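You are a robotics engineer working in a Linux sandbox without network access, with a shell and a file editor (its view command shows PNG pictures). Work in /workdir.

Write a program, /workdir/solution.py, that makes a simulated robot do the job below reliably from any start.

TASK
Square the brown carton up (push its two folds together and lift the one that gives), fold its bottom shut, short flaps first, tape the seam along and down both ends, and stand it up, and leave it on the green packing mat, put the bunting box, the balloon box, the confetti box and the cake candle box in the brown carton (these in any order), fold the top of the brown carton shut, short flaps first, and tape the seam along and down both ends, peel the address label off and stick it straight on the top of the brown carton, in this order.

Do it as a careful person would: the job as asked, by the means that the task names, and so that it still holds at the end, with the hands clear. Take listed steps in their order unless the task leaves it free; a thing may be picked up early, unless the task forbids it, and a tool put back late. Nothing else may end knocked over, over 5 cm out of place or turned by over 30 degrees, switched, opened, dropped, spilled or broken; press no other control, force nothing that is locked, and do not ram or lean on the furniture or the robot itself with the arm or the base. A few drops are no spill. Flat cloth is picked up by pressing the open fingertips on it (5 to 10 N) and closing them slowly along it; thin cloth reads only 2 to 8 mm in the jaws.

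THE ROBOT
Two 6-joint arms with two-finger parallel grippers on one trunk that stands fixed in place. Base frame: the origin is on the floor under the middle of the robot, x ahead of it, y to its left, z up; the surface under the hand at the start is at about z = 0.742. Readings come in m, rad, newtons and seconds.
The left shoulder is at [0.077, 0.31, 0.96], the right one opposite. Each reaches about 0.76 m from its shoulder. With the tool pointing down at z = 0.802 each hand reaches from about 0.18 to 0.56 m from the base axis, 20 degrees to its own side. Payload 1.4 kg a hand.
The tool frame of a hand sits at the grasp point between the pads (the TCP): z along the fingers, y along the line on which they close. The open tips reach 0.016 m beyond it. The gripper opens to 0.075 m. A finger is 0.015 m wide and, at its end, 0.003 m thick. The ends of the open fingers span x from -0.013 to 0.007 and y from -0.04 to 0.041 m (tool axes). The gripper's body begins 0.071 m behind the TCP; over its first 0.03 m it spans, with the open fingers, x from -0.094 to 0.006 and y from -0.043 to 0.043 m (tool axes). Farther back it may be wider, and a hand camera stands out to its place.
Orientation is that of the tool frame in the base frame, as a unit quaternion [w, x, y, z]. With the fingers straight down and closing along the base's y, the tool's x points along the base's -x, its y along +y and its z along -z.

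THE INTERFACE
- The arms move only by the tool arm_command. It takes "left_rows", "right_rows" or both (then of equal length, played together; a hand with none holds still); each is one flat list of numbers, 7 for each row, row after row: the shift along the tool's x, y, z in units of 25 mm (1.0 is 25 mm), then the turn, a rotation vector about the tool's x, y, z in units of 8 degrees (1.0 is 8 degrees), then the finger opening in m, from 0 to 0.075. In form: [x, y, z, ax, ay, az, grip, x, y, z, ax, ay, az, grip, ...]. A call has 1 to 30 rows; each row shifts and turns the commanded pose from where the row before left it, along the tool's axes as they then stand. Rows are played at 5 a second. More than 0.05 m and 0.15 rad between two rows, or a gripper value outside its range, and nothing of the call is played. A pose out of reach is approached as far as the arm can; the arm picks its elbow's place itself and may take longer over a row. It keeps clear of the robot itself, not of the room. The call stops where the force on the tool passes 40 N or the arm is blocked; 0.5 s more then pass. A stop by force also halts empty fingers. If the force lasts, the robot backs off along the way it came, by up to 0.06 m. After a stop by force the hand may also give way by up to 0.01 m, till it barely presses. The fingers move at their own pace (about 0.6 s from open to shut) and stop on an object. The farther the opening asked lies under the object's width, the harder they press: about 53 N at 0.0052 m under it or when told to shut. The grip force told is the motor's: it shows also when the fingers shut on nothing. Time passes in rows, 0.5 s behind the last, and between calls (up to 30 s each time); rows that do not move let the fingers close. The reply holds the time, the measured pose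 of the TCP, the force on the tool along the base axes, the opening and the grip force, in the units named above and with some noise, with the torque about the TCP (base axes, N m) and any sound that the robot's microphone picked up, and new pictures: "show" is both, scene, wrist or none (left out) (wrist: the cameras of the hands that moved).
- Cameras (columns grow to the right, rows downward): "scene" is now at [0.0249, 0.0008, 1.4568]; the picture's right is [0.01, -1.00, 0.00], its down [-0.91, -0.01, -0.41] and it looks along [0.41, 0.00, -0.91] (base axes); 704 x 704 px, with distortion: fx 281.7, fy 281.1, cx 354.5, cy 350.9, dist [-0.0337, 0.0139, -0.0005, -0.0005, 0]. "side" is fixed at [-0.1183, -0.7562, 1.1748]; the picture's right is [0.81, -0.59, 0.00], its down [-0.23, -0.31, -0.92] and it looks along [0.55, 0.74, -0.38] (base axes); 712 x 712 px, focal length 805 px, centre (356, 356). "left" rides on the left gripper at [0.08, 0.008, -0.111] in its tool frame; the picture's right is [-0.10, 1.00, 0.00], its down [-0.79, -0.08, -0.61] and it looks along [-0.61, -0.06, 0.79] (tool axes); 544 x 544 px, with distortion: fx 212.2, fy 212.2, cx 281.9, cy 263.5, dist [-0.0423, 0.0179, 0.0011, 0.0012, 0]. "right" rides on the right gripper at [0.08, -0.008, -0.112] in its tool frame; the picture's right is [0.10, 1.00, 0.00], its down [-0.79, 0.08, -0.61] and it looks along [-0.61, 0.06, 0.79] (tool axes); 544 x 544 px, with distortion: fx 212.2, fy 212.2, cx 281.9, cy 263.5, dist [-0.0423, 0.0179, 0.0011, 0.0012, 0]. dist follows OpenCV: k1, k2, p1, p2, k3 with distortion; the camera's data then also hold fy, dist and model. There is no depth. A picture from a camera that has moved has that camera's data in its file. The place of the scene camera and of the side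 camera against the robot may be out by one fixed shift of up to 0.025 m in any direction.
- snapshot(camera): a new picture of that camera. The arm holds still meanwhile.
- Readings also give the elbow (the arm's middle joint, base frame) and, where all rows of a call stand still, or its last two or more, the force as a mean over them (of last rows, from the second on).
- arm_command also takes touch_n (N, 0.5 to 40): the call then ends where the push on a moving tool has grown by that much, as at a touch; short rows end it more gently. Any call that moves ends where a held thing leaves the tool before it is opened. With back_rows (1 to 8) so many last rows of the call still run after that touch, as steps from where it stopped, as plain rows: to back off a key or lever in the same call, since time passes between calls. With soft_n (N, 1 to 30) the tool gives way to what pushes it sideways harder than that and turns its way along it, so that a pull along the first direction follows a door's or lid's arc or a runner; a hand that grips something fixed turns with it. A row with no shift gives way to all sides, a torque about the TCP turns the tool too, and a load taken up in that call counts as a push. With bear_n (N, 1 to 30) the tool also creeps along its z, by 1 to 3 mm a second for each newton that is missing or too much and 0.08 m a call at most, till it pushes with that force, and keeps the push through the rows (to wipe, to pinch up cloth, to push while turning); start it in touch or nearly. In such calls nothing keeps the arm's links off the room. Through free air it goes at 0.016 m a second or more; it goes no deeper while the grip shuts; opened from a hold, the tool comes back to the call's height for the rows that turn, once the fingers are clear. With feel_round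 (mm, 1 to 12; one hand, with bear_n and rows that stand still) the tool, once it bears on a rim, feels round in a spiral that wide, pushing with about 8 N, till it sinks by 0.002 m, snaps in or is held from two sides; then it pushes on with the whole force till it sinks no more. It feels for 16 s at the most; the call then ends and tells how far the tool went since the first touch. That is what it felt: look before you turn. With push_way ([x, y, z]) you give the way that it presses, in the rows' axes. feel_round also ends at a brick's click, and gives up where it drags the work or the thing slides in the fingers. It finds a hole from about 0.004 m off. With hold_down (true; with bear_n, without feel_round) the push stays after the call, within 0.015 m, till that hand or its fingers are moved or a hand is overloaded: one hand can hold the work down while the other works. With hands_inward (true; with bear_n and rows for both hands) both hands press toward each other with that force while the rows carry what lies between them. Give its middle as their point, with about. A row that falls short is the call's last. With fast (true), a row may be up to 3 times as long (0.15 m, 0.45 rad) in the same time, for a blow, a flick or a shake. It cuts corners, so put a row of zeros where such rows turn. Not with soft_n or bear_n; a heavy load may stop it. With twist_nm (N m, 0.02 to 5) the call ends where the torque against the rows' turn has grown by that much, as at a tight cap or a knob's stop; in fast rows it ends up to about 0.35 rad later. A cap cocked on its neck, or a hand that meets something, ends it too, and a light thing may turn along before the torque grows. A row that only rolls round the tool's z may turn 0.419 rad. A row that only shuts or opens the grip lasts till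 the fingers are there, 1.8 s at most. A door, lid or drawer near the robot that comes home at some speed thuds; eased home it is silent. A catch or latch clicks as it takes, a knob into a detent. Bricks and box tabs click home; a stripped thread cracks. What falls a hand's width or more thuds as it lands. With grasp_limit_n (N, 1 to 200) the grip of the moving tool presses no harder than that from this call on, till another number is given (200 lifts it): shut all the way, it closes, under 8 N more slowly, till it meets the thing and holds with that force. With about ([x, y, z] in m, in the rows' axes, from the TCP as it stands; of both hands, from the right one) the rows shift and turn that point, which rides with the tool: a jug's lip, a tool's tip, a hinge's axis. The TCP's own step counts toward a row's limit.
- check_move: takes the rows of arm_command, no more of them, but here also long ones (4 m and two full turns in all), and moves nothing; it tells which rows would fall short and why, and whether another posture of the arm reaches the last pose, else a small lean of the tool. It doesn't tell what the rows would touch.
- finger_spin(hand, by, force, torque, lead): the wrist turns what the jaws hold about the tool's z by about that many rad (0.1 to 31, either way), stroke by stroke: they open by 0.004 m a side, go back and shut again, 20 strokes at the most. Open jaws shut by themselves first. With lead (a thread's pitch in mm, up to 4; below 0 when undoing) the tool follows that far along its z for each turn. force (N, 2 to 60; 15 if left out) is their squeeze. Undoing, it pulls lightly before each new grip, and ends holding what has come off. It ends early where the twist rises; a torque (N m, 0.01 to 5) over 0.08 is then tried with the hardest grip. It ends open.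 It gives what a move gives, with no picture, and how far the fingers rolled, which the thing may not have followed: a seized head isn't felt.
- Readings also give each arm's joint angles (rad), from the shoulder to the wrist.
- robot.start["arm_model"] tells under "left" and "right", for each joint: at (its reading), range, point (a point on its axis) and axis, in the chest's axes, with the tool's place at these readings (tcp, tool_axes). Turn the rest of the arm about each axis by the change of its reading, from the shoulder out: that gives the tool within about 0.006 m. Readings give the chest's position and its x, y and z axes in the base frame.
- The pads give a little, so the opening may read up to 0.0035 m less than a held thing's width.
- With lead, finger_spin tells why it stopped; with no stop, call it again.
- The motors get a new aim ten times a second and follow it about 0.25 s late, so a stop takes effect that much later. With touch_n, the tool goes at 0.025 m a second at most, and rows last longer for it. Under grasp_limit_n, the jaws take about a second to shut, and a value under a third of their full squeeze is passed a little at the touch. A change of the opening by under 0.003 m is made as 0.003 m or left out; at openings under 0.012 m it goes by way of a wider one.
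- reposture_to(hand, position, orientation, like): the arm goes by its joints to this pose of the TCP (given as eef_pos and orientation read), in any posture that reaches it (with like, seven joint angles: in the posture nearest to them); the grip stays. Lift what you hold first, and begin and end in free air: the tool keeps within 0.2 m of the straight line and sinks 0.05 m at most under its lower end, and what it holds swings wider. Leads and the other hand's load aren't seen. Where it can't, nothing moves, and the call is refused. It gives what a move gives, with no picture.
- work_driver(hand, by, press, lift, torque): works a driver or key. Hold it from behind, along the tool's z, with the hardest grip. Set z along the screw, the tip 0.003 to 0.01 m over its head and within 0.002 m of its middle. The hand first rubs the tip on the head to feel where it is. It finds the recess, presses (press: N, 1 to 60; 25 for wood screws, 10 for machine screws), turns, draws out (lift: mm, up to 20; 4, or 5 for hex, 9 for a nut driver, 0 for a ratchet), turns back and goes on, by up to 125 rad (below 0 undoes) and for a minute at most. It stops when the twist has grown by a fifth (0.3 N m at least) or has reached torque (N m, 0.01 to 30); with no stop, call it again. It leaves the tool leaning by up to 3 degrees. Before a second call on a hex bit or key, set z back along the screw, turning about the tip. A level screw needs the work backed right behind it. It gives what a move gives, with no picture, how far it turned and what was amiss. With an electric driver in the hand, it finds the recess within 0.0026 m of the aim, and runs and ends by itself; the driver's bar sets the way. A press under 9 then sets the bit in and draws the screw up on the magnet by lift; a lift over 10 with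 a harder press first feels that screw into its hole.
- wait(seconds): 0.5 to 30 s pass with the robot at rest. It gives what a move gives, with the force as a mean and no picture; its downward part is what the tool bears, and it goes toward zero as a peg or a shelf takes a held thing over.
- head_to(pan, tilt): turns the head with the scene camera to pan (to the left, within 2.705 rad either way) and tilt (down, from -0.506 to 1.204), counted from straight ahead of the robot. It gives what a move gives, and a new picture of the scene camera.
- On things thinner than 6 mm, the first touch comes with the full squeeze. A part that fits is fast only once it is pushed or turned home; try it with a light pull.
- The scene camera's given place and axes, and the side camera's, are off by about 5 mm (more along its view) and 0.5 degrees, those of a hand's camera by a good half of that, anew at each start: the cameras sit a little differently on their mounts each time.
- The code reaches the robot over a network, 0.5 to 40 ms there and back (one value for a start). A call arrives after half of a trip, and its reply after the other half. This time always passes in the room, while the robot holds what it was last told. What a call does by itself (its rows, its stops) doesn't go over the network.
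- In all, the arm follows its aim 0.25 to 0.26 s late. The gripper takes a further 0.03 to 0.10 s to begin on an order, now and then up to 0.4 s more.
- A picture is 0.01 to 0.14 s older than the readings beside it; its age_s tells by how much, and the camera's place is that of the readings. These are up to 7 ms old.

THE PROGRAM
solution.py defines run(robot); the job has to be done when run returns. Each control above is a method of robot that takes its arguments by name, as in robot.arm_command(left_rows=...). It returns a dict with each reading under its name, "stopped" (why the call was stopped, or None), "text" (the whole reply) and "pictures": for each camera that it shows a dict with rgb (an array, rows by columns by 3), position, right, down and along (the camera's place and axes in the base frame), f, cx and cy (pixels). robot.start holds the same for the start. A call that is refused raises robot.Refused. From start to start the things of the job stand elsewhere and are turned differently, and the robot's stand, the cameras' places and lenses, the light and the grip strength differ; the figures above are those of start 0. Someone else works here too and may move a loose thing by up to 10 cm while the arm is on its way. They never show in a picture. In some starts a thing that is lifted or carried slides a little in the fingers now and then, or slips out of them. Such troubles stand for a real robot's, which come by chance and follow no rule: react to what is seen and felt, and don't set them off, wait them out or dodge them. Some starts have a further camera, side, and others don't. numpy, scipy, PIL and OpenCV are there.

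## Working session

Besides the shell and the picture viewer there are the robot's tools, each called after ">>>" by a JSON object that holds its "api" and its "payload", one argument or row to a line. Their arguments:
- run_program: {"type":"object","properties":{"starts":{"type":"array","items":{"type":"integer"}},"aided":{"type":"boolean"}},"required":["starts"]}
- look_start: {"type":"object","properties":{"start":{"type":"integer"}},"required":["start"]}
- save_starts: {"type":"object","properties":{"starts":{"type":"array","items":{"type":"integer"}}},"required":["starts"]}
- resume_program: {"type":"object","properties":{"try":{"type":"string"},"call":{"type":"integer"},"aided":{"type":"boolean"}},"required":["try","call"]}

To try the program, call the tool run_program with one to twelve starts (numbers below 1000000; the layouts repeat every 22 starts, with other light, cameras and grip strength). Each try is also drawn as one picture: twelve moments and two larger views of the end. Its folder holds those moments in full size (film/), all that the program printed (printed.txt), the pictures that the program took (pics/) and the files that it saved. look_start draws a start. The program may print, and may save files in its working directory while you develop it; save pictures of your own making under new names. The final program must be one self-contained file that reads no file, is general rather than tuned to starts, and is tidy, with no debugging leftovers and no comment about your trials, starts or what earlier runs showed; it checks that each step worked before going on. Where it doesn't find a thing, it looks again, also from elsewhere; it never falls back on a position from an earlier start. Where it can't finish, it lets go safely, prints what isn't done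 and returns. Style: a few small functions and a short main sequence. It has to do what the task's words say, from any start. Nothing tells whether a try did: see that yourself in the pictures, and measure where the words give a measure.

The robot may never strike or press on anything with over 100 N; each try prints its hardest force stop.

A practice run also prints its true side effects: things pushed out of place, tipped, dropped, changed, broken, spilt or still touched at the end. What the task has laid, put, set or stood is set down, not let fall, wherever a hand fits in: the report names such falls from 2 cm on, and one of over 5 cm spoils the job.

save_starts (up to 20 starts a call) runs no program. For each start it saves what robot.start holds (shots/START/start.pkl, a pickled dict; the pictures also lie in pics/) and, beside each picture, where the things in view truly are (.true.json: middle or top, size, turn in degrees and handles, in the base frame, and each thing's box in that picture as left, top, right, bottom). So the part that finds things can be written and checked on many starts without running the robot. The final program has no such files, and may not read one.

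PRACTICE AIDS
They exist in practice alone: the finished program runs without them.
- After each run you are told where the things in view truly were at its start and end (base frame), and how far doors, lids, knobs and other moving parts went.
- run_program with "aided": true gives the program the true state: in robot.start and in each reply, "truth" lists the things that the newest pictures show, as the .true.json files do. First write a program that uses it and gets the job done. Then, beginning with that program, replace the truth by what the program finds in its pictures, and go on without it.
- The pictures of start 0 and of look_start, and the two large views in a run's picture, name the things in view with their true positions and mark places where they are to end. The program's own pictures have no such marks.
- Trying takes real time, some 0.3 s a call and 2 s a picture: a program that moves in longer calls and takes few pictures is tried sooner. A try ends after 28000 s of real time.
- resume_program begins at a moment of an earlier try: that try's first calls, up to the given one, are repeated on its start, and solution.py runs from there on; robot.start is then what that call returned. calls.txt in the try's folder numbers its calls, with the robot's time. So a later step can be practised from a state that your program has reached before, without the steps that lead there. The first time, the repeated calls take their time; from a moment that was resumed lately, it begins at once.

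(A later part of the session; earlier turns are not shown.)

```bash
cd /workdir && cat src/a_geom.py src/b_cam.py src/c_move.py
```

```text
import contextlib
import copy
import heapq
from itertools import product

import cv2
import numpy as np
from scipy.optimize import least_squares
from scipy.spatial.transform import Rotation

DEG = np.pi / 180
SIDE = {"left": 1, "right": -1}
OPEN, TIP = 0.075, 0.016


class Failed(Exception):
    """A step that cannot be finished."""


# ---------------------------------------------------------------- geometry

def V(*a):
    return np.array(a, float)


X, Y, Z = np.eye(3)
DOWN = np.diag([-1.0, 1.0, -1.0])


def unit(v):
    return np.asarray(v, float) / np.linalg.norm(v)


def rot(v):
    return cv2.Rodrigues(np.asarray(v, float))[0]


def rotvec(R):
    return Rotation.from_matrix(R).as_rotvec()


def wrap(a, period=2 * np.pi):
    return (a + period / 2) % period - period / 2


def frame(z, x):
    """The tool axes with the fingers along z and the camera's side toward x."""
    z = unit(z)
    x = unit(x - z * (x @ z))
    return np.column_stack([x, np.cross(z, x), z])


def between(a, b, t):
    return a[0] + (b[0] - a[0]) * t, a[1] @ rot(rotvec(a[1].T @ b[1]) * t)


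# ---------------------------------------------------------------- arm kinematics

LOW = V(-2.583, -1.536, 0.035, -1.536, 0.035, -2.059)
HIGH = V(2.583, 2.059, 3.054, 1.536, 3.107, 2.059)
UPPER, FORE = 0.264, np.hypot(0.245, 0.06)
GIVE = 1 / V(340, 380, 300, 13.8, 14.2, 10.8)
FLEX = V(0.001, 0.001, 0.001, 0.011, 0.007, 0.007)
CAMERA = V(0.08, 0, -0.111)


def shoulder(side):
    return V(0.06, 0.3 * SIDE[side], 0.96)


def joints_for(side, p, R):
    """The six joint angles for a tool pose, and the room left to the nearest limit."""
    w = p - 0.1662 * R[:, 2] - 0.044 * R[:, 0] - shoulder(side)
    yaw = np.arctan2(w[1], w[0])
    A = rot(-yaw * Z) @ R
    swing, pitch = np.arcsin(np.clip(A[1, 2], -1, 1)), np.arctan2(-A[2, 2], A[0, 2])
    B = rot(-swing * Z) @ rot(-pitch * Y) @ A
    r, z = np.hypot(w[0], w[1]) - 0.02 - 0.074 * np.cos(pitch), w[2] + 0.074 * np.sin(pitch)
    d = np.hypot(r, z)
    lift = np.arctan2(r, z) - np.arccos(np.clip((UPPER**2 + d * d - FORE**2) / (2 * UPPER * d), -1, 1))
    fore = np.arctan2(UPPER * np.cos(lift) - z, r - UPPER * np.sin(lift)) + np.arctan2(0.06, 0.245)
    q = V(yaw, lift, fore - lift + np.pi / 2, pitch - fore, swing + np.pi / 2, np.arctan2(B[2, 1], B[1, 1]))
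    return q, min((q - LOW).min(), (HIGH - q).min(), (0.511 - d) * 8)


def chain(side, q):
    """The tool's pose for six joint angles, with a point on each joint's axis and the axes."""
    links = [(Z, 0, 0.02 * X), (Y, 0, UPPER * Z), (Y, np.pi / 2, V(0.245, 0, 0.06)),
             (Y, 0, 0.074 * X), (Z, np.pi / 2, 0 * X), (X, 0, 0 * X)]
    p, R, points, axes = shoulder(side), np.eye(3), [], []
    for angle, (axis, zero, link) in zip(q, links):
        points.append(p)
        axes.append(R @ axis)
        R = R @ rot(axis * (angle - zero))
        p = p + R @ link
    R = R @ rot(Y * np.pi / 2)
    return p + R @ V(0.044, 0, 0.1662), R, np.array(points), np.array(axes)


def error_terms(side, p, R):
    """How joint offsets, sag, the arm's seat and the camera's seat each shift and turn the tool."""
    _, _, P, A = chain(side, joints_for(side, p, R)[0])
    J = np.vstack([np.cross(A, p - P).T, A.T])
    masses = [((P[1] + P[2]) / 2, 1.0, 1), ((P[2] + P[3]) / 2, 0.9, 2), (P[4], 0.5, 3), (P[4] + R[:, 2] * 0.06, 0.8, 5)]
    load = [sum(np.cross(c - P[i], -9.8 * m * Z) @ A[i] for c, m, k in masses if k >= i) for i in range(6)]
    seat, lens = np.eye(6), np.kron(np.eye(2), R)
    seat[:3, 3:] = np.cross(np.eye(3), p - P[0]).T
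    lens[:3, 3:] = np.cross(R.T, -R @ CAMERA).T
    return np.hstack([J, (J * load)[:, 1:5], seat, lens])


ERROR_MEAN = np.r_[np.zeros(6), 0.001, 0.0, 0.011, 0.007, np.zeros(12)]
ERROR_SPREAD = np.r_[0.015, 0.015, 0.02, 0.03, 0.03, 0.03, 0.001, 0.001, 0.004, 0.006,
                     0.012, 0.012, 0.004, 0.01, 0.01, 0.012, [0.002] * 3, [0.005] * 3]


# ---------------------------------------------------------------- the room that an arm takes

FINGER = np.array([(0, 0.002, 0.013, 0.004), (-0.004, 0.003, 0, 0.007), (0, 0.005, -0.02, 0.007), (-0.025, 0.005, -0.02, 0.007),
                   (-0.002, 0.008, -0.04, 0.009), (-0.045, 0.008, -0.04, 0.009), (-0.002, 0.015, -0.057, 0.009),
                   (-0.045, 0.015, -0.057, 0.009), (-0.087, 0.015, -0.057, 0.009)])
PALM = np.array([(x, y, -0.074, 0.013) for x in (-0.005, -0.045, -0.085) for y in (-0.031, 0, 0.031)]
                + [(-0.044, 0, z, 0.031) for z in (-0.1, -0.13, -0.165)]
                + [(0.015, 0, -0.122, 0.008), (0.045, 0, -0.122, 0.008), (0.087, 0, -0.12, 0.019)])


def balls(side, pose, opening=0.0):
    """Balls (x, y, z, radius) that fill the hand and the arm; the first two are the fingertips."""
    p, R = pose
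    fingers = np.stack([(FINGER + [0, opening / 2, 0, 0]) * [1, s, 1, 1] for s in (1, -1)], 1).reshape(-1, 4)
    hand = np.vstack([fingers, PALM])
    _, _, P, A = chain(side, joints_for(side, p, R)[0])
    arm = [(*(P[4] + A[4] * 0.06), 0.04), (*(P[4] + (P[3] - P[4]) * 0.6), 0.036), (*P[3], 0.04), (*P[2], 0.05)]
    bend = P[2] + np.cross(unit(P[3] - P[2]), A[2]) * 0.06
    arm += [(*(bend + (P[3] - bend) * t), 0.036) for t in (0.1, 0.3, 0.5, 0.7, 0.85)]
    return np.vstack([np.column_stack([p + hand[:, :3] @ R.T, hand[:, 3]]), arm])


class Block:
    """A box in the room: its middle, its axes and its half sizes."""

    def __init__(self, p, R, half):
        self.p, self.R, self.half = np.asarray(p, float), R, np.asarray(half, float)

    def clearance(self, balls):
        d = abs((balls[:, :3] - self.p) @ self.R) - self.half
        return (np.linalg.norm(np.maximum(d, 0), axis=1) + np.minimum(d.max(1), 0) - balls[:, 3]).min()


PLINTH = Block(V(0.04, 0, 0.816), np.eye(3), V(0.12, 0.45, 0.05))
TABLE = Block(V(0.6, 0, 0.64), np.eye(3), V(0.5, 1, 0.1))


# ---------------------------------------------------------------- cameras

class Camera:
    """One picture, its colours balanced on the table, with the place it was taken from."""

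    def __init__(self, shot):
        self.rgb = shot["rgb"]
        self.p = np.array(shot["position"], float)
        self.R = Rotation.from_matrix(np.column_stack([shot["right"], shot["down"], shot["along"]])).as_matrix()
        self.f, self.c = V(shot["f"], shot.get("fy", shot["f"])), V(shot["cx"], shot["cy"])
        self.k = np.array(shot.get("dist", [0] * 5), float)
        some = self.rgb[::4, ::4].reshape(-1, 3).astype(np.float32)
        grey = some[(np.ptp(some, axis=1) < 0.33 * some.mean(1)) & (some.max(1) < 250)]
        white = np.median(grey[grey.mean(1) >= np.percentile(grey.mean(1), 70)], 0)
        self.image = self.rgb.astype(np.float32) / white

    def pixel(self, P):
        Q = (np.asarray(P, float) - self.p) @ self.R
        depth = np.maximum(Q[..., 2], 1e-3)
        x, y = np.clip(Q[..., 0] / depth, -3, 3), np.clip(Q[..., 1] / depth, -3, 3)
        k, r = self.k, x * x + y * y
        g = 1 + r * (k[0] + r * (k[1] + r * k[4]))
        return np.stack([x * g + 2 * k[2] * x * y + k[3] * (r + 2 * x * x),
                         y * g + k[2] * (r + 2 * y * y) + 2 * k[3] * x * y], -1) * self.f + self.c

    def ray(self, uv):
        uv = np.asarray(uv, float)
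        K = np.array([[self.f[0], 0, self.c[0]], [0, self.f[1], self.c[1]], [0, 0, 1]])
        xy = cv2.undistortPoints(uv.reshape(-1, 1, 2), K, self.k).reshape(uv.shape)
        return np.concatenate([xy, np.ones(xy.shape[:-1] + (1,))], -1) @ self.R.T

    def on_level(self, uv, z):
        d = self.ray(uv)
        return self.p + d * ((z - self.p[2]) / d[..., 2:])

    def moved(self, x, pivot):
        cam, R = copy.copy(self), rot(x[3:6])
        cam.R, cam.p = R @ self.R, pivot + R @ (self.p - pivot) + x[:3]
        return cam


def sample(image, uv):
    """The image's values at these pixels; nan outside it."""
    flat = uv.reshape(len(uv), -1, 2).astype(np.float32)
    out = cv2.remap(image, flat[..., 0], flat[..., 1], cv2.INTER_LINEAR, borderValue=(np.nan,) * 4)
    return out.reshape(uv.shape[:-1] + image.shape[2:])


# ---------------------------------------------------------------- the mat as a measuring grid

MAT = V(0.16, 0.22)


def mat_green(image):
    r, g, b = np.moveaxis(cv2.blur(image, (3, 3)), -1, 0)
    return (g > 1.2 * r) & (g > 0.98 * b) & (b > 0.92 * r) & (g > 0.14) & (g < 0.75)


def mat_marks(step=0.0125):
    """Points on the mat's printed lines and on its rim, their normals, and which are on the rim."""
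    xs, ys = np.arange(-0.1375, 0.14, step), np.arange(-0.1875, 0.19, step)
    marks = [(x, y, 0, 1, 0) for y in np.arange(-4, 5) * 0.05 for x in xs if abs(x % 0.05 - 0.025) > 0.006]
    marks += [(x, y, 1, 0, 0) for x in np.arange(-2.5, 3) * 0.05 for y in ys if abs(wrap(y, 0.05)) > 0.006]
    for s in (1, -1):
        marks += [(x, s * MAT[1], 0, s, 1) for x in np.arange(-0.15, 0.151, step)]
        marks += [(s * MAT[0], y, s, 0, 1) for y in np.arange(-0.2125, 0.213, step)]
    m = np.array(marks)
    return m[:, :2] @ [X, Y], m[:, 2:4] @ [X, Y], m[:, 4] > 0


def rough_mat_fit(cam, mat, pivot, green, spread):
    """The shift and turn of the camera that bring green inside the mat's rim and white outside it."""
    white = cv2.erode((cam.image.min(2) > 0.7).astype(np.uint8), np.ones((7, 7)))

    def rays(mask):
        d = cam.ray(np.argwhere(mask[::5, ::5] > 0)[:, ::-1] * 5.0) if mask[::5, ::5].any() else np.zeros((0, 3))
        d = d[d[:, 2] < -0.3]
        P = cam.p + d * ((mat[2] - cam.p[2]) / d[:, 2:]) - mat
        return d[(abs(P[:, :2]) < MAT + 0.08).all(1)]

    inside, outside = rays(cv2.erode(green, np.ones((3, 3)))), rays(white)
    d, sign = np.vstack([inside, outside]), np.r_[np.ones(len(inside)), -np.ones(len(outside))]

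    def misfit(x):
        p, e = cam.moved(x, pivot).p, d @ rot(x[3:]).T
        P = p + e * ((mat[2] - p[2]) / e[:, 2:]) - mat
        return np.r_[np.maximum(0, sign * (abs(P[:, :2]) - MAT).max(1) + 0.003) / 0.008, 2 * x / spread]

    return least_squares(misfit, np.zeros(6), loss="cauchy", x_scale=spread, max_nfev=25).x


def fit_to_mat(cam, mat, pivot, spread, rough=False):
    """The shift and turn about pivot that put the camera where the mat's lines say, with its covariance."""
    marks, normals, rim = mat_marks()
    green, light = mat_green(cam.image).astype(np.float32), np.ascontiguousarray(cam.image[..., 0])
    x = rough_mat_fit(cam, mat, pivot, green, spread) if rough else np.zeros(6)
    for reach in (0.018, 0.012, 0.007, 0.005):
        now, t, k = cam.moved(x, pivot), np.arange(-reach - 0.006, reach + 0.00601, 0.0005), 12
        uv = now.pixel(mat + marks[:, None] + normals[:, None] * t[:, None])
        lum, on = cv2.blur(sample(light, uv), (3, 1)), sample(green, uv) > 0.5
        before, after = lum[:, :-2 * k], lum[:, 2 * k:]
        line = (lum[:, k:-k] - np.maximum(before, after)) * (on[:, :-2 * k] & on[:, 2 * k:])
        edge = (lum[:, k + 2:2 - k] - lum[:, k - 2:-k - 2]) * (on[:, :-2 * k] & (after > 0.6)) * 1.5
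        score = cv2.blur(np.nan_to_num(np.where(rim[:, None], edge, line)), (3, 1))
        best = score.argmax(1)
        i = np.flatnonzero((score.max(1) > 0.06) & (best > 0) & (best < score.shape[1] - 1)
                           & ((mat + marks - now.p) @ now.R[:, 2] > 0.04))
        if len(i) < 30:
            return None
        a, b, c = (score[i, best[i] + n] for n in (-1, 0, 1))
        found = t[best[i] + k] + 0.00025 * (a - c) / np.minimum(a - 2 * b + c, -1e-6)
        d = (mat + marks[i] + normals[i] * found[:, None] - now.p) @ now.R
        weight = np.minimum(np.linalg.norm(uv[i, -1] - uv[i, 0], axis=1) / np.ptp(t), 1200) / (100 * reach)

        def misfit(x):
            there = cam.moved(x, pivot)
            e = d @ there.R.T
            P = there.p + e * ((mat[2] - there.p[2]) / e[:, 2:]) - mat
            return np.r_[((P - marks[i]) * normals[i]).sum(1) * weight, x / spread]

        fit = least_squares(misfit, x, loss="cauchy", x_scale=spread)
        x = fit.x
    return (x, np.linalg.inv(fit.jac.T @ fit.jac)) if np.median(abs(fit.fun[:-6])) < 0.8 else None


# ---------------------------------------------------------------- moving

class Hand:
    """One arm: its last commanded pose, and what is known of how its readings differ from the truth."""

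    def __init__(self, side, reply):
        self.side, self.s = side, SIDE[side]
        self.read(reply)
        self.aim, self.grip, self.trim, self.load = self.reading, OPEN, np.zeros(3), np.zeros((0, 4))
        self.error, self.doubt = ERROR_MEAN.copy(), np.diag(ERROR_SPREAD**2)

    def read(self, reply):
        w, x, y, z = reply[self.side + "_orientation"]
        self.reading = np.array(reply[self.side + "_eef_pos"]), Rotation.from_quat([x, y, z, w]).as_matrix()
        self.force = np.array(reply.get(self.side + "_mean force", reply[self.side + "_contact_force"]))
        self.torque, self.opening = np.array(reply[self.side + "_wrist_torque"]), reply[self.side + "_opening"]
        self.squeeze = reply[self.side + "_finger_force"]

    def offset(self, pose, terms=16):
        return error_terms(self.side, *pose)[:, :terms] @ self.error[:terms]

    def to_true(self, pose):
        e = self.offset(pose)
        return pose[0] + e[:3], rot(e[3:]) @ pose[1]

    def to_reading(self, pose):
        guess = pose
        for _ in range(2):
            e = self.offset(guess)
            guess = pose[0] - e[:3], rot(-e[3:]) @ pose[1]
        return guess

    def learn(self, H, seen, noise):
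        gain = self.doubt @ H.T @ np.linalg.inv(H @ self.doubt @ H.T + noise)
        self.error = self.error + gain @ (seen - H @ self.error)
        self.doubt = self.doubt - gain @ H @ self.doubt

    def room(self, pose):
        return joints_for(self.side, *self.to_reading(pose))[1]

    def body(self, pose):
        """Balls that fill the arm, the hand and what it holds."""
        held = np.column_stack([pose[0] + self.load[:, :3] @ pose[1].T, self.load[:, 3]])
        return np.vstack([balls(self.side, pose[:2], pose[2] if len(pose) > 2 else self.grip), held])

    @property
    def pose(self):
        return self.to_true(self.reading)

    def command(self, pose):
        """What to aim at so that the hand comes to this pose while it exerts the pose's force there."""
        p, R = self.to_reading(pose[:2])
        if len(pose) > 3:
            q = joints_for(self.side, p, R)[0]
            _, _, P, A = chain(self.side, q)
            wrench = np.r_[pose[3], np.cross(R[:, 2] * TIP, pose[3])] if len(pose[3]) == 3 else pose[3]
            p, R = chain(self.side, q + (GIVE + FLEX) * (np.cross(A, p - P) @ wrench[:3] + A @ wrench[3:]))[:2]
        return p + self.trim, R


class Rig:
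    """The robot, with absolute moves in the frame in which the head camera sees the mat."""

    def __init__(self, robot):
        self.robot, self.reply = robot, robot.start
        self.left, self.right = self.hands = [Hand(side, robot.start) for side in SIDE]
        self.mat, self.things = None, {}

    def call(self, name, **args):
        self.reply = getattr(self.robot, name)(**args)
        for hand in self.hands:
            if hand.side + "_eef_pos" in self.reply:
                hand.read(self.reply)
        return self.reply

    def play(self, tracks, **options):
        """Play one (pose as read, opening) a row for each hand; tell whether something stopped it."""
        length = max(len(track) for track in tracks.values())
        tracks = {hand: track + track[-1:] * (length - len(track)) for hand, track in tracks.items()}
        for first in range(0, length, 30):
            parts, args = {hand: track[first:first + 30] for hand, track in tracks.items()}, {}
            for hand, part in parts.items():
                (p, R), rows = hand.aim, []
                for (p1, R1), grip in part:
                    rows += [*(R.T @ (p1 - p) / 0.025), *(rotvec(R.T @ R1) / (8 * DEG)), grip]
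                    p, R = p1, R1
                args[hand.side + "_rows"] = [float(v) for v in rows]
            reply = self.call("arm_command", **args, **options)
            stopped = reply["stopped"] or ("out of reach" if "out of reach" in reply["text"] else None)
            for hand, part in parts.items():
                if stopped and "measured one" in stopped:
                    hand.aim = hand.reading
                elif stopped:
                    poses = [hand.aim] + [pose for pose, _ in part]
                    fine = [between(a, b, t) for a, b in zip(poses, poses[1:]) for t in np.linspace(0, 1, 11)]
                    hand.aim = min(fine, key=lambda pose: gap(pose, hand.reading))
                else:
                    hand.aim = part[-1][0]
                hand.grip = part[-1][1]
            if stopped:
                return stopped
        return None

    def move(self, paths, speed=0.2, turn=0.7, rest=0, **options):
        """Lead each hand through its waypoints (position, axes[, opening]), in step with the other."""
        legs = max(len(path) for path in paths.values())
        tracks = {hand: [] for hand in paths}
        last = {hand: (hand.aim, hand.grip) for hand in paths}
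        for leg in range(legs):
            ends = {hand: (hand.command(path[leg]), path[leg][2] if len(path[leg]) > 2 else last[hand][1])
                    if leg < len(path) else last[hand] for hand, path in paths.items()}
            rows = max(rows_needed(last[hand][0], ends[hand][0], speed, turn) for hand in paths)
            for hand in paths:
                tracks[hand] += [(between(last[hand][0], ends[hand][0], (n + 1) / rows), ends[hand][1])
                                 for n in range(rows)]
            last = ends
        for hand, track in tracks.items():
            if min(joints_for(hand.side, *pose)[1] for pose, _ in track) < 0:
                raise Failed(f"a move of the {hand.side} hand is out of reach")
            track += track[-1:] * rest
        return self.play(tracks, **options)

    def swing(self, goals, **options):
        """Bring each hand to its pose by turning all joints evenly."""
        tracks = {}
        for hand, goal in goals.items():
            if hand.room(goal[:2]) < 0:
                raise Failed(f"a pose of the {hand.side} hand is out of reach")
            hand.trim = np.zeros(3)
            grip = goal[2] if len(goal) > 2 else hand.grip
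            tracks[hand] = [(pose, grip) for pose in sweep(hand.side, hand.aim, hand.command(goal))]
        return self.play(tracks, **options)

    def travel(self, hand, goal, blocks=()):
        """Bring a hand to a pose, round the things, these blocks and the other hand."""
        other = self.other(hand)
        vias = route(hand, goal, [*self.things.values(), *blocks], other.body(other.pose))
        hand.trim = np.zeros(3)
        aims = [hand.aim] + [hand.command(pose) for pose in [*vias, goal]]
        track = [(pose, goal[2]) for a, b in zip(aims, aims[1:]) for pose in sweep(hand.side, a, b)]
        if self.play({hand: track}):
            raise Failed(f"the {hand.side} hand was stopped on its way")

    def other(self, hand):
        return self.right if hand is self.left else self.left

    def settle(self, poses, within=0.001, speed=0.1):
        """Go to poses in free air, and take out what the soft joints leave of the way."""
        for _ in range(4):
            self.move({hand: [pose] for hand, pose in poses.items()}, speed=speed, rest=1)
            misses = {hand: pose[0] - hand.pose[0] for hand, pose in poses.items()}
            if max(np.linalg.norm(miss) for miss in misses.values()) < within:
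                break
            for hand, miss in misses.items():
                hand.trim = np.clip(hand.trim + 0.9 * miss, -0.04, 0.04)

    def grip(self, hand, opening, **options):
        self.play({hand: [(hand.aim, opening)] * 2}, **options)
        return hand.opening

    def look(self, hand):
        """A picture of the hand's camera, placed by the mat where that shows; the arm's errors are learnt from it."""
        raw, pivot = Camera(self.call("snapshot", camera=hand.side)["pictures"][hand.side]), hand.reading[0]
        H = error_terms(hand.side, *hand.reading)
        slack = np.r_[[0.0008] * 3, [0.3 * DEG] * 3]
        spread = np.sqrt(np.diag(H @ hand.doubt @ H.T) + slack**2)
        known = H @ hand.error
        cam = raw.moved(known, pivot)
        fit = fit_to_mat(cam, self.mat, pivot + known[:3], 3 * spread, rough=spread[3:].max() > DEG)
        if fit is None or (abs(fit[0]) > 5 * spread).any():
            return cam
        hand.learn(H, known + fit[0], fit[1] + np.diag(slack**2))
        return cam.moved(fit[0], pivot + known[:3])


def gap(a, b):
    return np.linalg.norm(a[0] - b[0]) + 0.1 * np.linalg.norm(a[1] - b[1])


def sweep(side, a, b, pace=1.0):
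    """Poses from a to b with all joints turning evenly, each within one row's reach of the last."""
    q0, q1 = joints_for(side, *a)[0], joints_for(side, *b)[0]
    poses = [chain(side, q0 + (q1 - q0) * t)[:2] for t in np.linspace(0, 1, 9)]
    rows = int(np.ceil(8 / pace * max(max(np.linalg.norm(b[0] - a[0]) / 0.042, np.linalg.norm(rotvec(a[1].T @ b[1])) / 0.135)
                                      for a, b in zip(poses, poses[1:])) + 1e-6))
    return [chain(side, q0 + (q1 - q0) * (n + 1) / rows)[:2] for n in range(rows)]


def rows_needed(a, b, speed, turn):
    return int(max(1, np.ceil(np.linalg.norm(b[0] - a[0]) / (0.2 * speed) - 0.02),
                   np.ceil(np.linalg.norm(rotvec(a[1].T @ b[1])) / (0.2 * turn) - 0.02)))


def parked(hand):
    return V(0.2, 0.5 * hand.s, 0.99), rot(hand.s * 0.5 * Z) @ DOWN


def calibrate(rig):
    """Show each hand's camera the mat from several postures."""
    views = [(-0.07, 0.17, 0.17, -10, 25, 0), (-0.09, 0.10, 0.14, -75, 25, 20), (-0.12, 0.03, 0.13, -20, 5, -25),
             (-0.11, 0.14, 0.14, 50, 25, 25), (-0.02, 0.20, 0.15, -70, 20, -25), (-0.08, 0.12, 0.2, -30, 40, 0)]
    for hand in rig.hands:
        for x, y, z, yaw, pitch, roll in views:
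            R = rot(hand.s * yaw * DEG * Z) @ rot(-pitch * DEG * Y) @ rot(hand.s * roll * DEG * X) @ DOWN
            p = rig.mat + V(x, hand.s * y, z)
            while hand.room((p, R)) < 0.1 and p[0] > 0.25:
                p = p - 0.02 * X
            if hand.room((p, R)) > 0.05:
                rig.swing({hand: (p, R)})
                rig.look(hand)
        rig.swing({hand: parked(hand)})
```

```bash
cd /workdir && cat src/d_plan.py src/e_carton.py src/g_handle.py
```

```text
# ---------------------------------------------------------------- choosing poses

def level(yaw):
    return V(np.cos(yaw), np.sin(yaw), 0)


def bearing(d):
    return np.arctan2(d[1], d[0])


def lean(yaw, pitch, camera=0):
    """Tool axes: fingers toward yaw and pitch below level; the camera under them (0), left (90) or right (-90)."""
    z, left = level(yaw * DEG) * np.cos(pitch * DEG) - Z * np.sin(pitch * DEG), level((yaw + 90) * DEG)
    return frame(z, np.cross(left, z) * np.cos(camera * DEG) + left * np.sin(camera * DEG))


def tips(p, R, opening=0.0):
    """The pose that has the middle of the fingertips at p."""
    return p - R[:, 2] * TIP, R, opening


def low_tip(p, R, opening):
    """The pose that has the lower finger's tip at p."""
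    return tips(p + R[:, 1] * np.sign(R[2, 1]) * (opening / 2 + 0.0015), R, opening)


def apart(a, b):
    return (np.linalg.norm(a[:, None, :3] - b[None, :, :3], axis=2) - a[:, None, 3] - b[None, :, 3]).min()


def room_at(hand, pose, blocks, other=None):
    """The room that a pose leaves to the joints' limits and to the things around (m, roughly)."""
    room = joints_for(hand.side, *pose[:2])[1]
    if room < 0.03:
        return room - 1
    body = hand.body(pose)
    return min(0.15 * room, PLINTH.clearance(body), TABLE.clearance(body[10:]) + 0.004,
               1.0 if other is None else apart(body, other), *[block.clearance(body) for block in blocks])


def margin(hand, path, blocks=(), other=None, floor=-1.0):
    least = 1.0
    for n, pose in enumerate(path):
        least = min(least, room_at(hand, pose, blocks, None if other is None else other[min(n, len(other) - 1)]))
        if least < floor:
            break
    return least


def route(hand, goal, blocks, other):
    """The poses by which to swing to the goal so that the way is short and keeps clear."""
    nodes, grip = [hand.pose, goal[:2]], goal[2]
    for p, R in nodes[:2]:
        back, out = -0.05 * R[:, 2], 0.08 * hand.s * Y
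        nodes += [(p + step, R) for step in (0.05 * Z, 0.12 * Z, 0.2 * Z, back, back + 0.08 * Z, out + 0.08 * Z, out + 0.16 * Z)]
    nodes += [parked(hand), (V(0.33, 0.3 * hand.s, 1.06), lean(0, 55)), (V(0.3, 0.45 * hand.s, 0.98), lean(0, 55))]
    nodes = nodes[:2] + [node for node in nodes[2:] if hand.room(node) > 0.05]
    ends = min(room_at(hand, (*nodes[0], hand.grip), blocks, other), room_at(hand, goal, blocks, other), 0.003)
    queue, done = [(0.0, 0, (0,), True)], set()
    while queue:
        cost, last, way, checked = heapq.heappop(queue)
        if last in done:
            continue
        if not checked:
            rooms = np.array([room_at(hand, (*pose, grip), blocks, other) for pose in sweep(hand.side, nodes[way[-2]], nodes[last], 0.6)])
            if rooms.min() > ends - 0.006:
                heapq.heappush(queue, (cost + (np.maximum(0, 0.03 - rooms) ** 2).sum() * 4000, last, way, True))
        elif last == 1:
            return [nodes[n] for n in way[1:-1]]
        else:
            done.add(last)
            for n in set(range(len(nodes))) - done:
                heapq.heappush(queue, (cost + 0.3 + 5 * gap(nodes[last], nodes[n]), n, way + (n,), False))
    raise Failed(f"the {hand.side} hand finds no free way")


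def choose(hand, options, blocks=(), other=None, enough=0.025):
    """The first of these paths that leaves enough room, or else the one that leaves most."""
    best, most = None, -np.inf
    for path in options:
        room = margin(hand, path, blocks, other, most)
        if room > most:
            best, most = path, room
        if most >= enough:
            break
    say('   choose', hand.side, '%.3f' % most, best[0][1][:, 2], best[0][1][:, 0], why(hand,best,blocks,other) if most<0.015 else '')  # DEV
    if most < -0.01:
        raise Failed(f"there is no room for the {hand.side} hand")
    return best


def bodies(hand, path):
    return [hand.body(pose) for pose in path]


def leanings(hand, p, pitches=(60, 50, 70, 40), turns=(0, 20, -20, 40, -40)):
    """Easy tool axes for touching the point p from above."""
    ahead = bearing(p - shoulder(hand.side)) / DEG
    return [lean(ahead - hand.s * turn, pitch) for turn in turns for pitch in pitches]


def raised(pose, height):
    return (pose[0] + height * Z, *pose[1:])


def pushing(pose, force):
    return (*pose[:3], force)


def backed(pose, distance, opening=None):
    return pose[0] - pose[1][:, 2] * distance, pose[1], pose[2] if opening is None else opening


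def choose_hand(rig, ways, blocks, hands, enough=0.025):
    """The hand, and the path of those that ways offers for it, that leave most room."""
    offers = []
    for hand in hands:
        with contextlib.suppress(Failed):
            path = choose(hand, ways(hand), blocks, enough=enough)
            offers.append((min(margin(hand, path, blocks), enough) - 0.01 * gap(hand.pose, path[0]), hand, path))
    if not offers:
        raise Failed("neither hand has room")
    return max(offers, key=lambda offer: offer[0])[1:]


def park(rig, hand, carton):
    if gap(hand.pose, parked(hand)) > 0.03:
        rig.travel(hand, (*parked(hand), hand.grip), carton.blocks())


# ---------------------------------------------------------------- the carton

LONG, WIDE, TALL, BOARD, FLAP = 0.21, 0.15, 0.101, 0.0035, 0.076
WALLS = ("front", "right", "back", "left")
BOTTOM, TOP = -1, 1


class Carton:
    """The carton: the middle of its front wall's inside, its axes (along, bottom to top, front to back) and its folds."""

    def __init__(self, p, R, skew=2 * DEG, flaps=None):
        self.p, self.R, self.skew = np.asarray(p, float), R, skew
        self.flaps = flaps or {(wall, end): 0.0 for wall in WALLS for end in (BOTTOM, TOP)}

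    def but(self, **changes):
        other = copy.copy(self)
        other.flaps = dict(self.flaps)
        vars(other).update(changes)
        return other

    def spot(self, u, v, w):
        return self.p + self.R @ V(u, v, w)

    @property
    def middle(self):
        return self.spot(WIDE / 2 * np.cos(self.skew), 0, WIDE / 2 * np.sin(self.skew))

    def placed(self, middle, R):
        return self.but(p=middle - R @ self.R.T @ (self.middle - self.p), R=R)

    def wall(self, name):
        """The wall as a block: its x runs round the carton, its z points inward."""
        side, k = WIDE * V(np.cos(self.skew), 0, np.sin(self.skew)), WALLS.index(name)
        corners = [-X * LONG / 2, X * LONG / 2, X * LONG / 2 + side, -X * LONG / 2 + side]
        a, b = corners[k], corners[(k + 1) % 4]
        along = unit(b - a)
        inward = np.cross(along, Y)
        return Block(self.spot(*((a + b) / 2 - inward * BOARD / 2)), self.R @ np.column_stack([along, Y, inward]),
                     V(np.linalg.norm(b - a) / 2, TALL / 2 - BOARD * (k % 2), BOARD / 2))

    def facing(self, way):
        return min(WALLS, key=lambda name: self.wall(name).R[:, 2] @ way)

    @property
    def seam(self):
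        """The way along the carton that leads to the robot's left."""
        return self.R[:, 0] * np.sign(self.R[1, 0])

    @property
    def upper(self):
        return TOP if self.R[2, 1] > 0 else BOTTOM

    def on_flap(self, name, end, angle=None):
        """The middle of the flap's crease, the way to its free edge, and the way that it folds."""
        wall, angle = self.wall(name), self.flaps[name, end] if angle is None else angle
        out, inward = wall.R[:, 1] * end, wall.R[:, 2]
        return (wall.p + out * wall.half[1], out * np.cos(angle) + inward * np.sin(angle),
                inward * np.cos(angle) - out * np.sin(angle))

    def flap(self, name, end):
        crease, out, inward = self.on_flap(name, end)
        return Block(crease + out * FLAP / 2, np.column_stack([np.cross(out, inward), out, inward]),
                     V(self.wall(name).half[0] - 0.003, FLAP / 2, BOARD / 2))

    def blocks(self):
        return [self.wall(name) for name in WALLS] + [self.flap(*key) for key in self.flaps]


# ---------------------------------------------------------------- handling the carton by a flap

def turning(carton, goal, angle, height):
    """The steps by which the carton is lifted, turned by angle about its length and set down like goal."""
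    rest = rotvec(goal.R @ (rot(carton.seam * angle) @ carton.R).T)
    return [carton, *[carton.placed(V(*(carton.middle + (goal.middle - carton.middle) * t)[:2], height),
                                    rot(rest * t) @ rot(carton.seam * angle * t) @ carton.R)
                      for t in np.linspace(0, 1, int(abs(angle) / 0.39) + 4)], goal]


def take_flap(rig, steps, name, end, hands, grips):
    """Pinch a long flap so that the hand can go through the steps; grips offers where along it, how far out and how slanting."""
    first = steps[0]
    crease, out, inward = first.on_flap(name, end)

    def ways(hand):
        for (along, radius, swing), side in product(grips(hand), (1, -1)):
            z = -out * np.cos(swing * DEG) - hand.s * first.seam * np.sin(swing * DEG)
            p, R = crease + out * radius + first.seam * along, frame(z, np.cross(inward, z) * side)
            poses = [(step.p + step.R @ first.R.T @ (p - first.p), step.R @ first.R.T @ R, 0.0) for step in steps]
            yield [backed(poses[0], 0.05, 0.03), (p, R, 0.03), *poses, backed(poses[-1], 0.045, 0.03)]

    hand, path = choose_hand(rig, ways, list(rig.things.values()), hands)
    park(rig, rig.other(hand), first)
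    rig.travel(hand, path[0], first.blocks())
    rig.move({hand: path[1:2]}, speed=0.1)
    rig.grip(hand, 0.0, grasp_limit_n=35)
    say('   pinch', hand.opening)  # DEV
    return hand, path[2:]


def lead(rig, hand, path):
    """Go through the path with the pinched flap, and let go."""
    rig.move({hand: path[:-1]}, speed=0.08, turn=0.4, rest=1)
    rig.grip(hand, 0.03)
    rig.move({hand: path[-1:]}, speed=0.1)


def take_near_flap(rig, steps, hands):
    carton = steps[0]
    return take_flap(rig, steps, carton.facing(np.cross(Z, carton.seam)), carton.upper, hands,
                     lambda hand: [(hand.s * 0.05, 0.058, swing) for swing in (45, 35, 55)])


def slide(rig, carton, goal):
    """Draw the standing carton to goal by its near flap."""
    lead(rig, *take_near_flap(rig, turning(carton, goal, 0, carton.middle[2] + 0.003), rig.hands))
```

```bash
cd /workdir && cat src/h_square.py src/i_flaps.py src/z_dev.py
```

```text
# ---------------------------------------------------------------- squaring the carton up

LYING = np.column_stack([-Y, X, Z])


def raise_flap(rig, carton):
    """Slip a fingertip between the two layers and bend the upper flap up, to bare the lower one."""
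    u, v, _ = carton.R.T
    yaw, things = bearing(v) / DEG, list(rig.things.values())
    hand = rig.right if yaw > -15 else rig.left
    holder = rig.other(hand)

    def lift(R):
        arc = [pushing(low_tip(carton.spot(0.085, -0.0365 - FLAP * np.cos(a), 0.0027 + FLAP * np.sin(a)), R, OPEN),
                       5 * (np.cos(a) * Z + np.sin(a) * v) * (a > 0)) for a in np.linspace(0, 60, 7) * DEG]
        return [low_tip(carton.spot(0.085, -0.139, 0.0027), R, OPEN)] + arc

    path = choose(hand, [lift(lean(yaw - hand.s * turn, pitch, 90 * hand.s)) for pitch in (38, 32)
                         for turn in (10, 0, 20, -10, 30, -20, 40, 50, 60)], things, enough=0.02)
    holds = [[tips(carton.spot(0.09 - holder.s * 0.055, -0.02, 0.01), R)]
             for R in leanings(holder, carton.middle, turns=(20, 40, 60, 0, 80), pitches=(60, 50, 45))]
    hold = choose(holder, [way * len(path) for way in holds], things, bodies(hand, path), enough=0.015)[0]
    rig.travel(holder, raised(hold, 0.03), carton.blocks())
    rig.travel(hand, raised(path[0], 0.03), carton.blocks())
    rig.move({holder: [hold, pushing(hold, -16 * Z)], hand: [raised(path[0], 0.008)]}, speed=0.08)
    rig.settle({hand: path[0]}, within=0.0007)
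    rig.move({hand: [path[1]]}, speed=0.03)
    rig.move({hand: path[2:]}, speed=0.07, rest=1)
    rig.move({hand: [(path[-1][0] - 0.04 * v + 0.02 * Z, *path[-1][1:3])], holder: [hold, raised(hold, 0.06)]}, speed=0.1)


def shift(rig, carton, goal):
    """Draw the lying carton over the mat, by its raised flap, to lie like goal."""
    along = np.clip((carton.middle - carton.wall("back").p) @ carton.seam, -0.05, 0.05)
    lead(rig, *take_flap(rig, turning(carton, goal, 0, carton.middle[2] + 0.012), "back", BOTTOM, rig.hands,
                         lambda hand: [(along, 0.056, swing) for swing in (0, 20, -20, 40, -40, 60, -60)]))


def upend(rig, carton, goal):
    """Stand the open carton on its top flaps."""
    lead(rig, *take_flap(rig, turning(carton, goal, 90 * DEG, rig.mat[2] + 0.17), "back", BOTTOM, rig.hands,
                         lambda hand: [(hand.s * (LONG / 2 - 0.02), 0.045, swing) for swing in (80, 65, 95, 50)]))


def fold_walls(rig, carton, angle):
    """Hold the lower layer down, push the free fold toward the other and lift it along its arc up to angle."""
    left, right = rig.hands
    (u, v, _), things = carton.R.T, list(rig.things.values())
    flat = carton.skew < 20 * DEG
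    pins = [tips(carton.spot(0.074 if flat else -0.035, -0.098, 0.001), lean(bearing(v) / DEG - turn, 38, 90))
            for turn in ((15, 10, 20) if flat else (5, 15, 25))]
    before, pin = choose(left, [[backed(pin, 0.055), pin] for pin in pins], things, enough=0.015)

    def on_wall(a, R, off=0.0):
        along, out = u * np.cos(a) + Z * np.sin(a), u * np.sin(a) - Z * np.cos(a)
        return tips(carton.spot(LONG / 2, 0, 0) + along * 0.135 + out * (0.006 + off), R)

    def arc(R):
        angles = np.linspace(max(carton.skew, 8 * DEG), angle, 12)
        start = [tips(carton.spot(0.275, 0, -0.0005), R), pushing(tips(carton.spot(0.249, 0, -0.0005), R), -4 * u)]
        if not flat:
            start = [raised(on_wall(carton.skew, R, 0.01), -0.0)] * 2
            start[0] = (start[0][0] + 0.04 * u, R, 0.0)
        return start + [pushing(on_wall(a, R), 3.5 * (Z * np.cos(a) - u * np.sin(a))) for a in angles]

    path = choose(right, [arc(rot(Z * turn * DEG) @ frame(-Z * np.sin(pitch * DEG) - u * np.cos(pitch * DEG), -v))
                          for pitch in ((50, 45) if flat else (35, 40)) for turn in (0, -20, -40)], things, bodies(left, [pin]))
    rig.travel(right, raised(path[0], 0.02), carton.blocks())
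    rig.travel(left, before, carton.blocks())
    rig.move({left: [raised(pin, 0.005), pin, pushing(pin, -15 * Z + 3 * v)]}, speed=0.08)
    rig.settle({right: path[0]})
    rig.move({right: path[1:]}, speed=0.07, rest=1)
    tell(rig, 'folded')  # DEV
    back = np.linspace(angle, max(angle - 72 * DEG, 15 * DEG), 7)
    rig.move({right: [on_wall(a, path[0][1]) for a in back] + [(on_wall(back[-1], path[0][1])[0] + 0.05 * u, path[0][1])]}, speed=0.1)
    rig.move({left: [pin, raised(pin, 0.005), before]}, speed=0.1)


def carry(rig, carton, goal, angle, force=9):
    """Squeeze the carton by its end walls, turn it about its length, and set it down like goal.

    The open fingers of one hand turn it; the shut fingers of the other are its pivot."""
    steps, things = turning(carton, goal, angle, rig.mat[2] + 0.165), list(rig.things.values())

    def squeeze(hand, axes, opening):
        walls = [step.wall(carton.facing(hand.s * carton.seam)) for step in steps]
        way = [pushing(tips(wall.p - wall.R[:, 2] * (BOARD / 2 + 0.003), axes(wall), opening),
                       wall.R[:, 2] * force + 0.5 * Z) for wall in walls]
        return [(way[0][0] - 0.03 * walls[0].R[:, 2], *way[0][1:3]), *way, (way[-1][0] - 0.03 * walls[-1].R[:, 2], *way[-1][1:3])]

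    def drives(hand):
        for tilt, turn, side in product((30, 20, 40), range(0, 360, 15), (1, -1)):
            R = frame(Z * np.cos(tilt * DEG) + level(turn * DEG) * np.sin(tilt * DEG), level(turn * DEG) * side)
            yield squeeze(hand, lambda wall: wall.R @ R, 0.066)

    driver, path = choose_hand(rig, drives, things, rig.hands)
    pivot = rig.other(driver)
    paths = {driver: path, pivot: choose(pivot, [
        squeeze(pivot, lambda wall: lean(bearing(wall.R[:, 2]) / DEG + pivot.s * turn, pitch, camera), 0.0)
        for pitch, turn, camera in product((30, 35), (20, 30), (0, 45, -45))], things)}
    for hand in rig.hands:
        rig.travel(hand, paths[hand][0], carton.blocks())
    rig.move({hand: [path[1][:3], path[1]] for hand, path in paths.items()}, speed=0.05, rest=1)
    tell(rig, 'squeezed')  # DEV
    rig.move({hand: path[2:-1] for hand, path in paths.items()}, speed=0.08, turn=0.4, rest=1)
    tell(rig, 'down')  # DEV
    rig.move({hand: [path[-2][:3], path[-1]] for hand, path in paths.items()}, speed=0.05)


# ---------------------------------------------------------------- folding the flaps

def standing(heading, end):
    """The axes of a carton that stands with this end up and its seam along heading."""
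    u = -level(heading)
    return np.column_stack([u, end * Z, np.cross(u, end * Z)])


def on_flap(carton, name, angle, R, aside, radius=0.055, off=0.0):
    """The pose in which the shut fingertips hold this upper flap at angle, from outside."""
    crease, out, inward = carton.on_flap(name, carton.upper, angle)
    torque = np.clip(0.25 * (angle - carton.flaps[name, carton.upper]), 0, 0.33) * (off == 0)
    return pushing(tips(crease + aside + out * radius - inward * (BOARD / 2 + 0.003 + off), R), inward * torque / radius)


def fold_short(rig, carton, hand):
    """Fold this hand's short flap so far in that it stays nearly shut, while the other hand holds the near flap.

    A first stroke creases it close to the held corner, where the push can't shear the walls."""
    s, square = carton.seam, carton.but(skew=(90 - 4 * hand.s * (carton.upper == BOTTOM)) * DEG)
    name, yaw = carton.facing(hand.s * s), bearing(-hand.s * s) / DEG
    holder, hold = take_near_flap(rig, [carton], [rig.other(hand)])
    blocks = [*rig.things.values(), *[square.flap(wall, carton.upper) for wall in ("front", "back")]]

    def stroke(carton, first, last, asides):
        def arc(turn, steepest, aside):
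            def at(now, a, off=0.0):
                across = now.wall(name).R[:, 0] * np.sign(now.wall(name).R[0, 0])
                R = lean(yaw + hand.s * turn, np.interp(a / DEG, (80, 135), (35, steepest)))
                return on_flap(now, name, a, R, across * aside, 0.052, off)
            return [at(carton, first, 0.025), at(carton, first, 0.001), *[at(square, a) for a in np.linspace(first + 0.15, last, 8)]]

        path = choose(hand, [arc(*way) for way in product((0, 15, 30), (65, 58), asides)], blocks, [holder.body(holder.pose)], enough=0.006)
        rig.travel(hand, path[0][:3], carton.blocks())
        rig.settle({hand: path[0][:3]}, within=0.002)
        if HOOK: HOOK(rig,{hand:path})  # DEV
        rig.move({hand: path[1:]}, speed=0.06, turn=0.5, rest=1)
        tell(rig, 'short in')  # DEV
        rig.move({hand: [pose[:3] for pose in path[-2:-6:-1]] + [backed(raised(path[-5], 0.015), 0.04)]}, speed=0.12)
        tell(rig, 'short out')  # DEV

    if carton.flaps[name, carton.upper] < 25 * DEG:
        stroke(carton, carton.flaps[name, carton.upper], 55 * DEG, [-0.052])
        carton = carton.but()
        carton.flaps[name, carton.upper] = 28 * DEG
    stroke(carton, carton.flaps[name, carton.upper], 135 * DEG, (0, 0.015))
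    lead(rig, holder, hold)


def fold_long(rig, carton):
    """Fold both long flaps at once, and leave the left hand's fingers on the two of them."""
    left, right = rig.hands
    s, things = carton.seam, list(rig.things.values())
    away, yaw = np.cross(s, Z), bearing(s) / DEG

    def arc(name, R, along):
        start = carton.flaps[name, carton.upper]
        return [on_flap(carton, name, start, R, along * s, 0.06, off=0.025)] + [
            on_flap(carton, name, a, R, along * s, 0.06) for a in np.linspace(start, 90 * DEG, 9)]

    hook = choose(left, [arc(carton.facing(away), lean(yaw - 180 + turn, pitch), LONG / 2 - 0.025)
                         for turn in (0, 10, 20) for pitch in (30, 22)], things)
    push = choose(right, [arc(carton.facing(-away), lean(yaw - 90 + turn, pitch), along)
                          for along in (0.03, 0.01) for turn in (25, 40, 10) for pitch in (35, 28)], things, bodies(left, hook), enough=0.012)
    rig.travel(left, hook[0][:3], carton.blocks())
    rig.travel(right, push[0][:3], carton.blocks())
    rig.move({left: hook[1:], right: push[1:]}, speed=0.06, rest=1)
    tell(rig, 'long in')  # DEV
    hold = tips(carton.middle + (TALL / 2 + 0.005) * Z + (LONG / 2 - 0.025) * s, hook[0][1], 0.034)
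    rig.move({left: [raised(hold, 0.003), pushing(hold, -12 * Z)]}, speed=0.02, rest=2)
    rig.move({right: [backed(push[-1], 0.06)]}, speed=0.1)


# ================================================================ dev harness
import pickle, os, sys, json, traceback, time
np.set_printoptions(precision=3, suppress=True, linewidth=170)
LOG = open('log.txt', 'w'); DRY = False; HOOK = None
def say(*a):
    print(*a, file=LOG); LOG.flush()
class Counted:
    def __init__(s, robot, n=0): s.r = robot; s.n = n; s.start = robot.start; s.truth = {}; s.note(robot.start)
    def note(s, r):
        s.now = {t['name']: t for t in r.get('truth', [])}
        s.truth.update(s.now)
    def __getattr__(s, name):
        f = getattr(s.r, name)
        def g(**k):
            r = f(**k); s.n += 1; s.note(r)
            if r.get('stopped'): say('   [%d] stop:' % s.n, str(r['stopped'])[:150])
            for line in r.get('text', '').split('\n'):
                if not line.startswith(('left_', 'right_', 'clock', 'chest', 'head', 'left joints', 'right joints', 'stopped in', 'stops so', 'taken')) and line: say('   [%d] text:' % s.n, line[:200])
            return r
        return g
class Packer(pickle.Pickler):
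    def persistent_id(s,o):
        return (type(o).__name__,o.__dict__) if globals().get(type(o).__name__) is type(o) and hasattr(o,'__dict__') else None
class Unpacker(pickle.Unpickler):
    def persistent_load(s,k):
        o=globals()[k[0]].__new__(globals()[k[0]]); o.__dict__.update(k[1]); return o
def checkpoint(rig, name, **state):
    robot, reply = rig.robot, rig.reply; rig.robot = rig.reply = None
    f=open(f'cp_{name}.pkl', 'wb'); Packer(f,4).dump(dict(n=robot.n, truth=robot.truth, rig={k: v for k, v in rig.__dict__.items() if k not in ('left', 'right', 'hands')}, hands=[h.__dict__ for h in rig.hands], state=state)); f.close()
    rig.robot, rig.reply = robot, reply; say('== checkpoint', name, 'call', robot.n)
def restore(robot, path):
    d = Unpacker(open(path, 'rb')).load(); c = Counted(robot, d['n']); c.truth = {**d['truth'], **c.truth}
    rig = Rig.__new__(Rig); rig.things={}; rig.__dict__.update(d['rig']); rig.robot, rig.reply = c, robot.start
    rig.hands = [Hand.__new__(Hand) for _ in range(2)]
    for h, s in zip(rig.hands, d['hands']): h.trim=np.zeros(3); h.load=np.zeros((0,4)); h.__dict__.update(s)
    rig.left, rig.right = rig.hands
    globals()['RIG'] = rig
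    return rig, d['state']
def tell(rig, tag='', cams=('side',), names=None):
    T = {}
    for c in cams:
        rig.call('snapshot', camera=c); T.update(rig.robot.now)
    out = []
    for n, t in T.items():
        if 'now' in t: out.append(n[13:].replace(' flap', '').replace('bottom', 'B').replace('top', 'T') + '=%.0f' % t['now'])
        elif n in (names or ('brown carton',)): out.append('%s %s y%s t%s' % (n, t.get('centre'), t.get('yaw'), t.get('tilt')))
    out = [o.replace('brown carton','C').replace('front ','f').replace('back ','b').replace('left ','l').replace('right ','r') for o in out if not o.endswith(('=0','=-0')) and not o.startswith('back wall')]
    say('[%d]' % rig.robot.n, tag, 'L', rig.left.pose[0], rig.left.force.round(0), 'R', rig.right.pose[0], rig.right.force.round(0), ' '.join(sorted(out)))
    return T
def run(robot):
    try: experiment(robot)
    except Exception: say(traceback.format_exc()); print('EXC')
    pickle.dump(DATA,open('data.pkl','wb'))
DATA=[]; _play=Rig.play
def play(rig,tracks,**o):
    r=_play(rig,tracks,**o)
    if not r:
        for h in rig.hands: DATA.append((h.side,h.aim,h.reading,h.force,h.torque))
    return r
Rig.play=play
def tip(p,Rm,g=0.0): return (p-Rm[:,2]*TIP,Rm,g)
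def flat(T):
    c=T['brown carton']; C=V(*c['centre'][:2],0.742); a=c['yaw']*DEG; u=V(np.cos(a),np.sin(a),0); return C,u,np.cross(Z,u)
def stiff(rig,h):
    q0=joints_for(h.side,*h.aim)[0]; q1=joints_for(h.side,*h.reading)[0]; p,_,P,A=chain(h.side,q1); J=np.vstack([np.cross(A,p-P).T,A.T])
    say('     ',h.side,'dq',q1-q0,'tau',(J.T@np.r_[h.force,rig.reply[h.side+'_wrist_torque']]).round(2))
def chk(h,pose,tag=''):
    b=balls(h.side,pose[:2],pose[2] if len(pose)>2 else 0); say('   chk',tag,h.side,'room %.2f plinth %.3f table %.3f'%(h.room(pose[:2]),PLINTH.clearance(b),TABLE.clearance(b[4:])))
def fresh(robot):
    rig=Rig(Counted(robot)); globals()['RIG']=rig; return rig
def low(p,Rm,g=0.075):
    "pose that puts the lower finger's tip at p"
    up=Rm[:,1]*np.sign(Rm[2,1]); return (p-Rm[:,2]*TIP+up*(g/2+0.0015),Rm,g)
def campose(at, target, up):
    "tool pose that puts the hand camera at `at`, with `target` in the free upper part of the picture; `up`: where tool x points"
    d=unit(target-at); R=frame(d,up)@rot(Y*12*DEG); return at-R@CAMERA,R
def merit(h,pose,blocks=()):
    b=balls(h.side,pose[:2],pose[2] if len(pose)>2 else 0)
    return min(h.room(pose[:2])*0.1,PLINTH.clearance(b),TABLE.clearance(b[4:]),*[k.clearance(b) for k in blocks])
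def bestview(h,at,target,other=None,blocks=()):
    d=unit(target-at); e=unit(np.cross(d,V(0.3,0.2,1))); out=[]
    ob=balls(other.side,other.pose,other.opening) if other else None
    for a in np.arange(0,360,15)*DEG:
        for t in (-5,0,5):
            R=frame(d,rot(d*a)@e)@rot(Y*t*DEG); pose=(at-R@CAMERA,R,0.075); m=merit(h,pose,blocks)
            if other:
                b=balls(h.side,pose[:2],0.075); m=min(m,(np.linalg.norm(b[:,None,:3]-ob[None,:,:3],axis=2)-b[:,None,3]-ob[None,:,3]).min())
            out.append((m,pose))
    m,pose=max(out,key=lambda o:o[0]); say('   view merit %.3f'%m,pose[0]); return pose if m>0.005 else None
def truth_blocks(T,gun=None):
    out=[]
    for n,t in T.items():
        if n.endswith(' box') or n in ('label feeder','red tape gun'): out.append(Block(t['centre'],rot(Z*t['yaw']*DEG),V(*t['size'])/2))
    if gun and 'red tape gun' not in T: out.append(Block(V(gun[0],gun[1],0.769),rot(Z*gun[2]*DEG),V(0.307,0.125,0.058)/2))
    return out
def angles(T): return {n[13:].replace(' flap','').replace('bottom','B').replace('top','T'):t['now'] for n,t in T.items() if 'now' in t}
def true_carton(rig,guess=None,cams=('side','scene'),tag='see'):
    if DRY: return guess
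    T=tell(rig,tag,cams); old=rig.robot.truth; c=guess.but() if guess else None
    if c is None:
        C,u,v=flat(old); c=Carton(C+BOARD*Z,np.column_stack([u,v,Z]))
    for n,t in T.items():
        w=n.split()
        if 'now' not in t: continue
        if w[3]=='wall': c.skew=(180-t['now'] if w[2]=='back' else t['now'])*DEG
        else: c.flaps[w[2],1 if w[3]=='top' else -1]=t['now']*DEG
    def res(x):
        k=c.but(p=c.p+x[:3],R=rot(x[3:])@c.R); out=[]
        for n,t in T.items():
            w=n.split()
            if n=='brown carton': out+=[*(k.wall('front').p-t['centre'])]
            elif 'now' in t: out+=[*((k.wall(w[2]) if w[3]=='wall' else k.flap(w[2],1 if w[3]=='top' else -1)).p-t['centre'])]
        return np.r_[out,x*1e-4]
    f=least_squares(res,np.zeros(6)); x=f.x
    if abs(f.fun).max()>0.002: say('   true_carton misfit %.4f'%abs(f.fun).max())
    return c.but(p=c.p+x[:3],R=rot(x[3:])@c.R)
def flatten(c):
    "the same carton with its axes snapped to the level"
    k=np.argmax(abs(c.R[2])); n=c.R[:,k]*np.sign(c.R[2,k]); ax=np.cross(n,Z)
    return c.placed(c.middle,rot(ax)@c.R)
def why(hand,path,blocks,other=None):
    out=[]
    for n,pose in enumerate(path):
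        q,r=joints_for(hand.side,*pose[:2]); m=np.minimum(q-LOW,HIGH-q); out.append((0.15*r if r>=0.03 else r-1,n,'reach' if r<m.min()-1e-9 else 'J%d'%(m.argmin()+1)))
        if r<0.03: continue
        b=hand.body(pose)
        for k,blk,bb,e in [('plinth',PLINTH,b,0),('table',TABLE,b[10:],0.004)]+[('blk%d'%i,x,b,0) for i,x in enumerate(blocks)]:
            cl=[blk.clearance(x[None]) for x in bb]; out.append((min(cl)+e,n,'%s/ball%d'%(k,np.argmin(cl)+len(b)-len(bb))))
        if other is not None: out.append((apart(b,other[min(n,len(other)-1)]),n,'other'))
    seen=set(); res=[]
    for v,n,k in sorted(out):
        if k.split('/')[0] not in seen and len(res)<3 and v<0.03: seen.add(k.split('/')[0]); res.append('%s@%d %.3f'%(k,n,v))
    return ', '.join(res)
```

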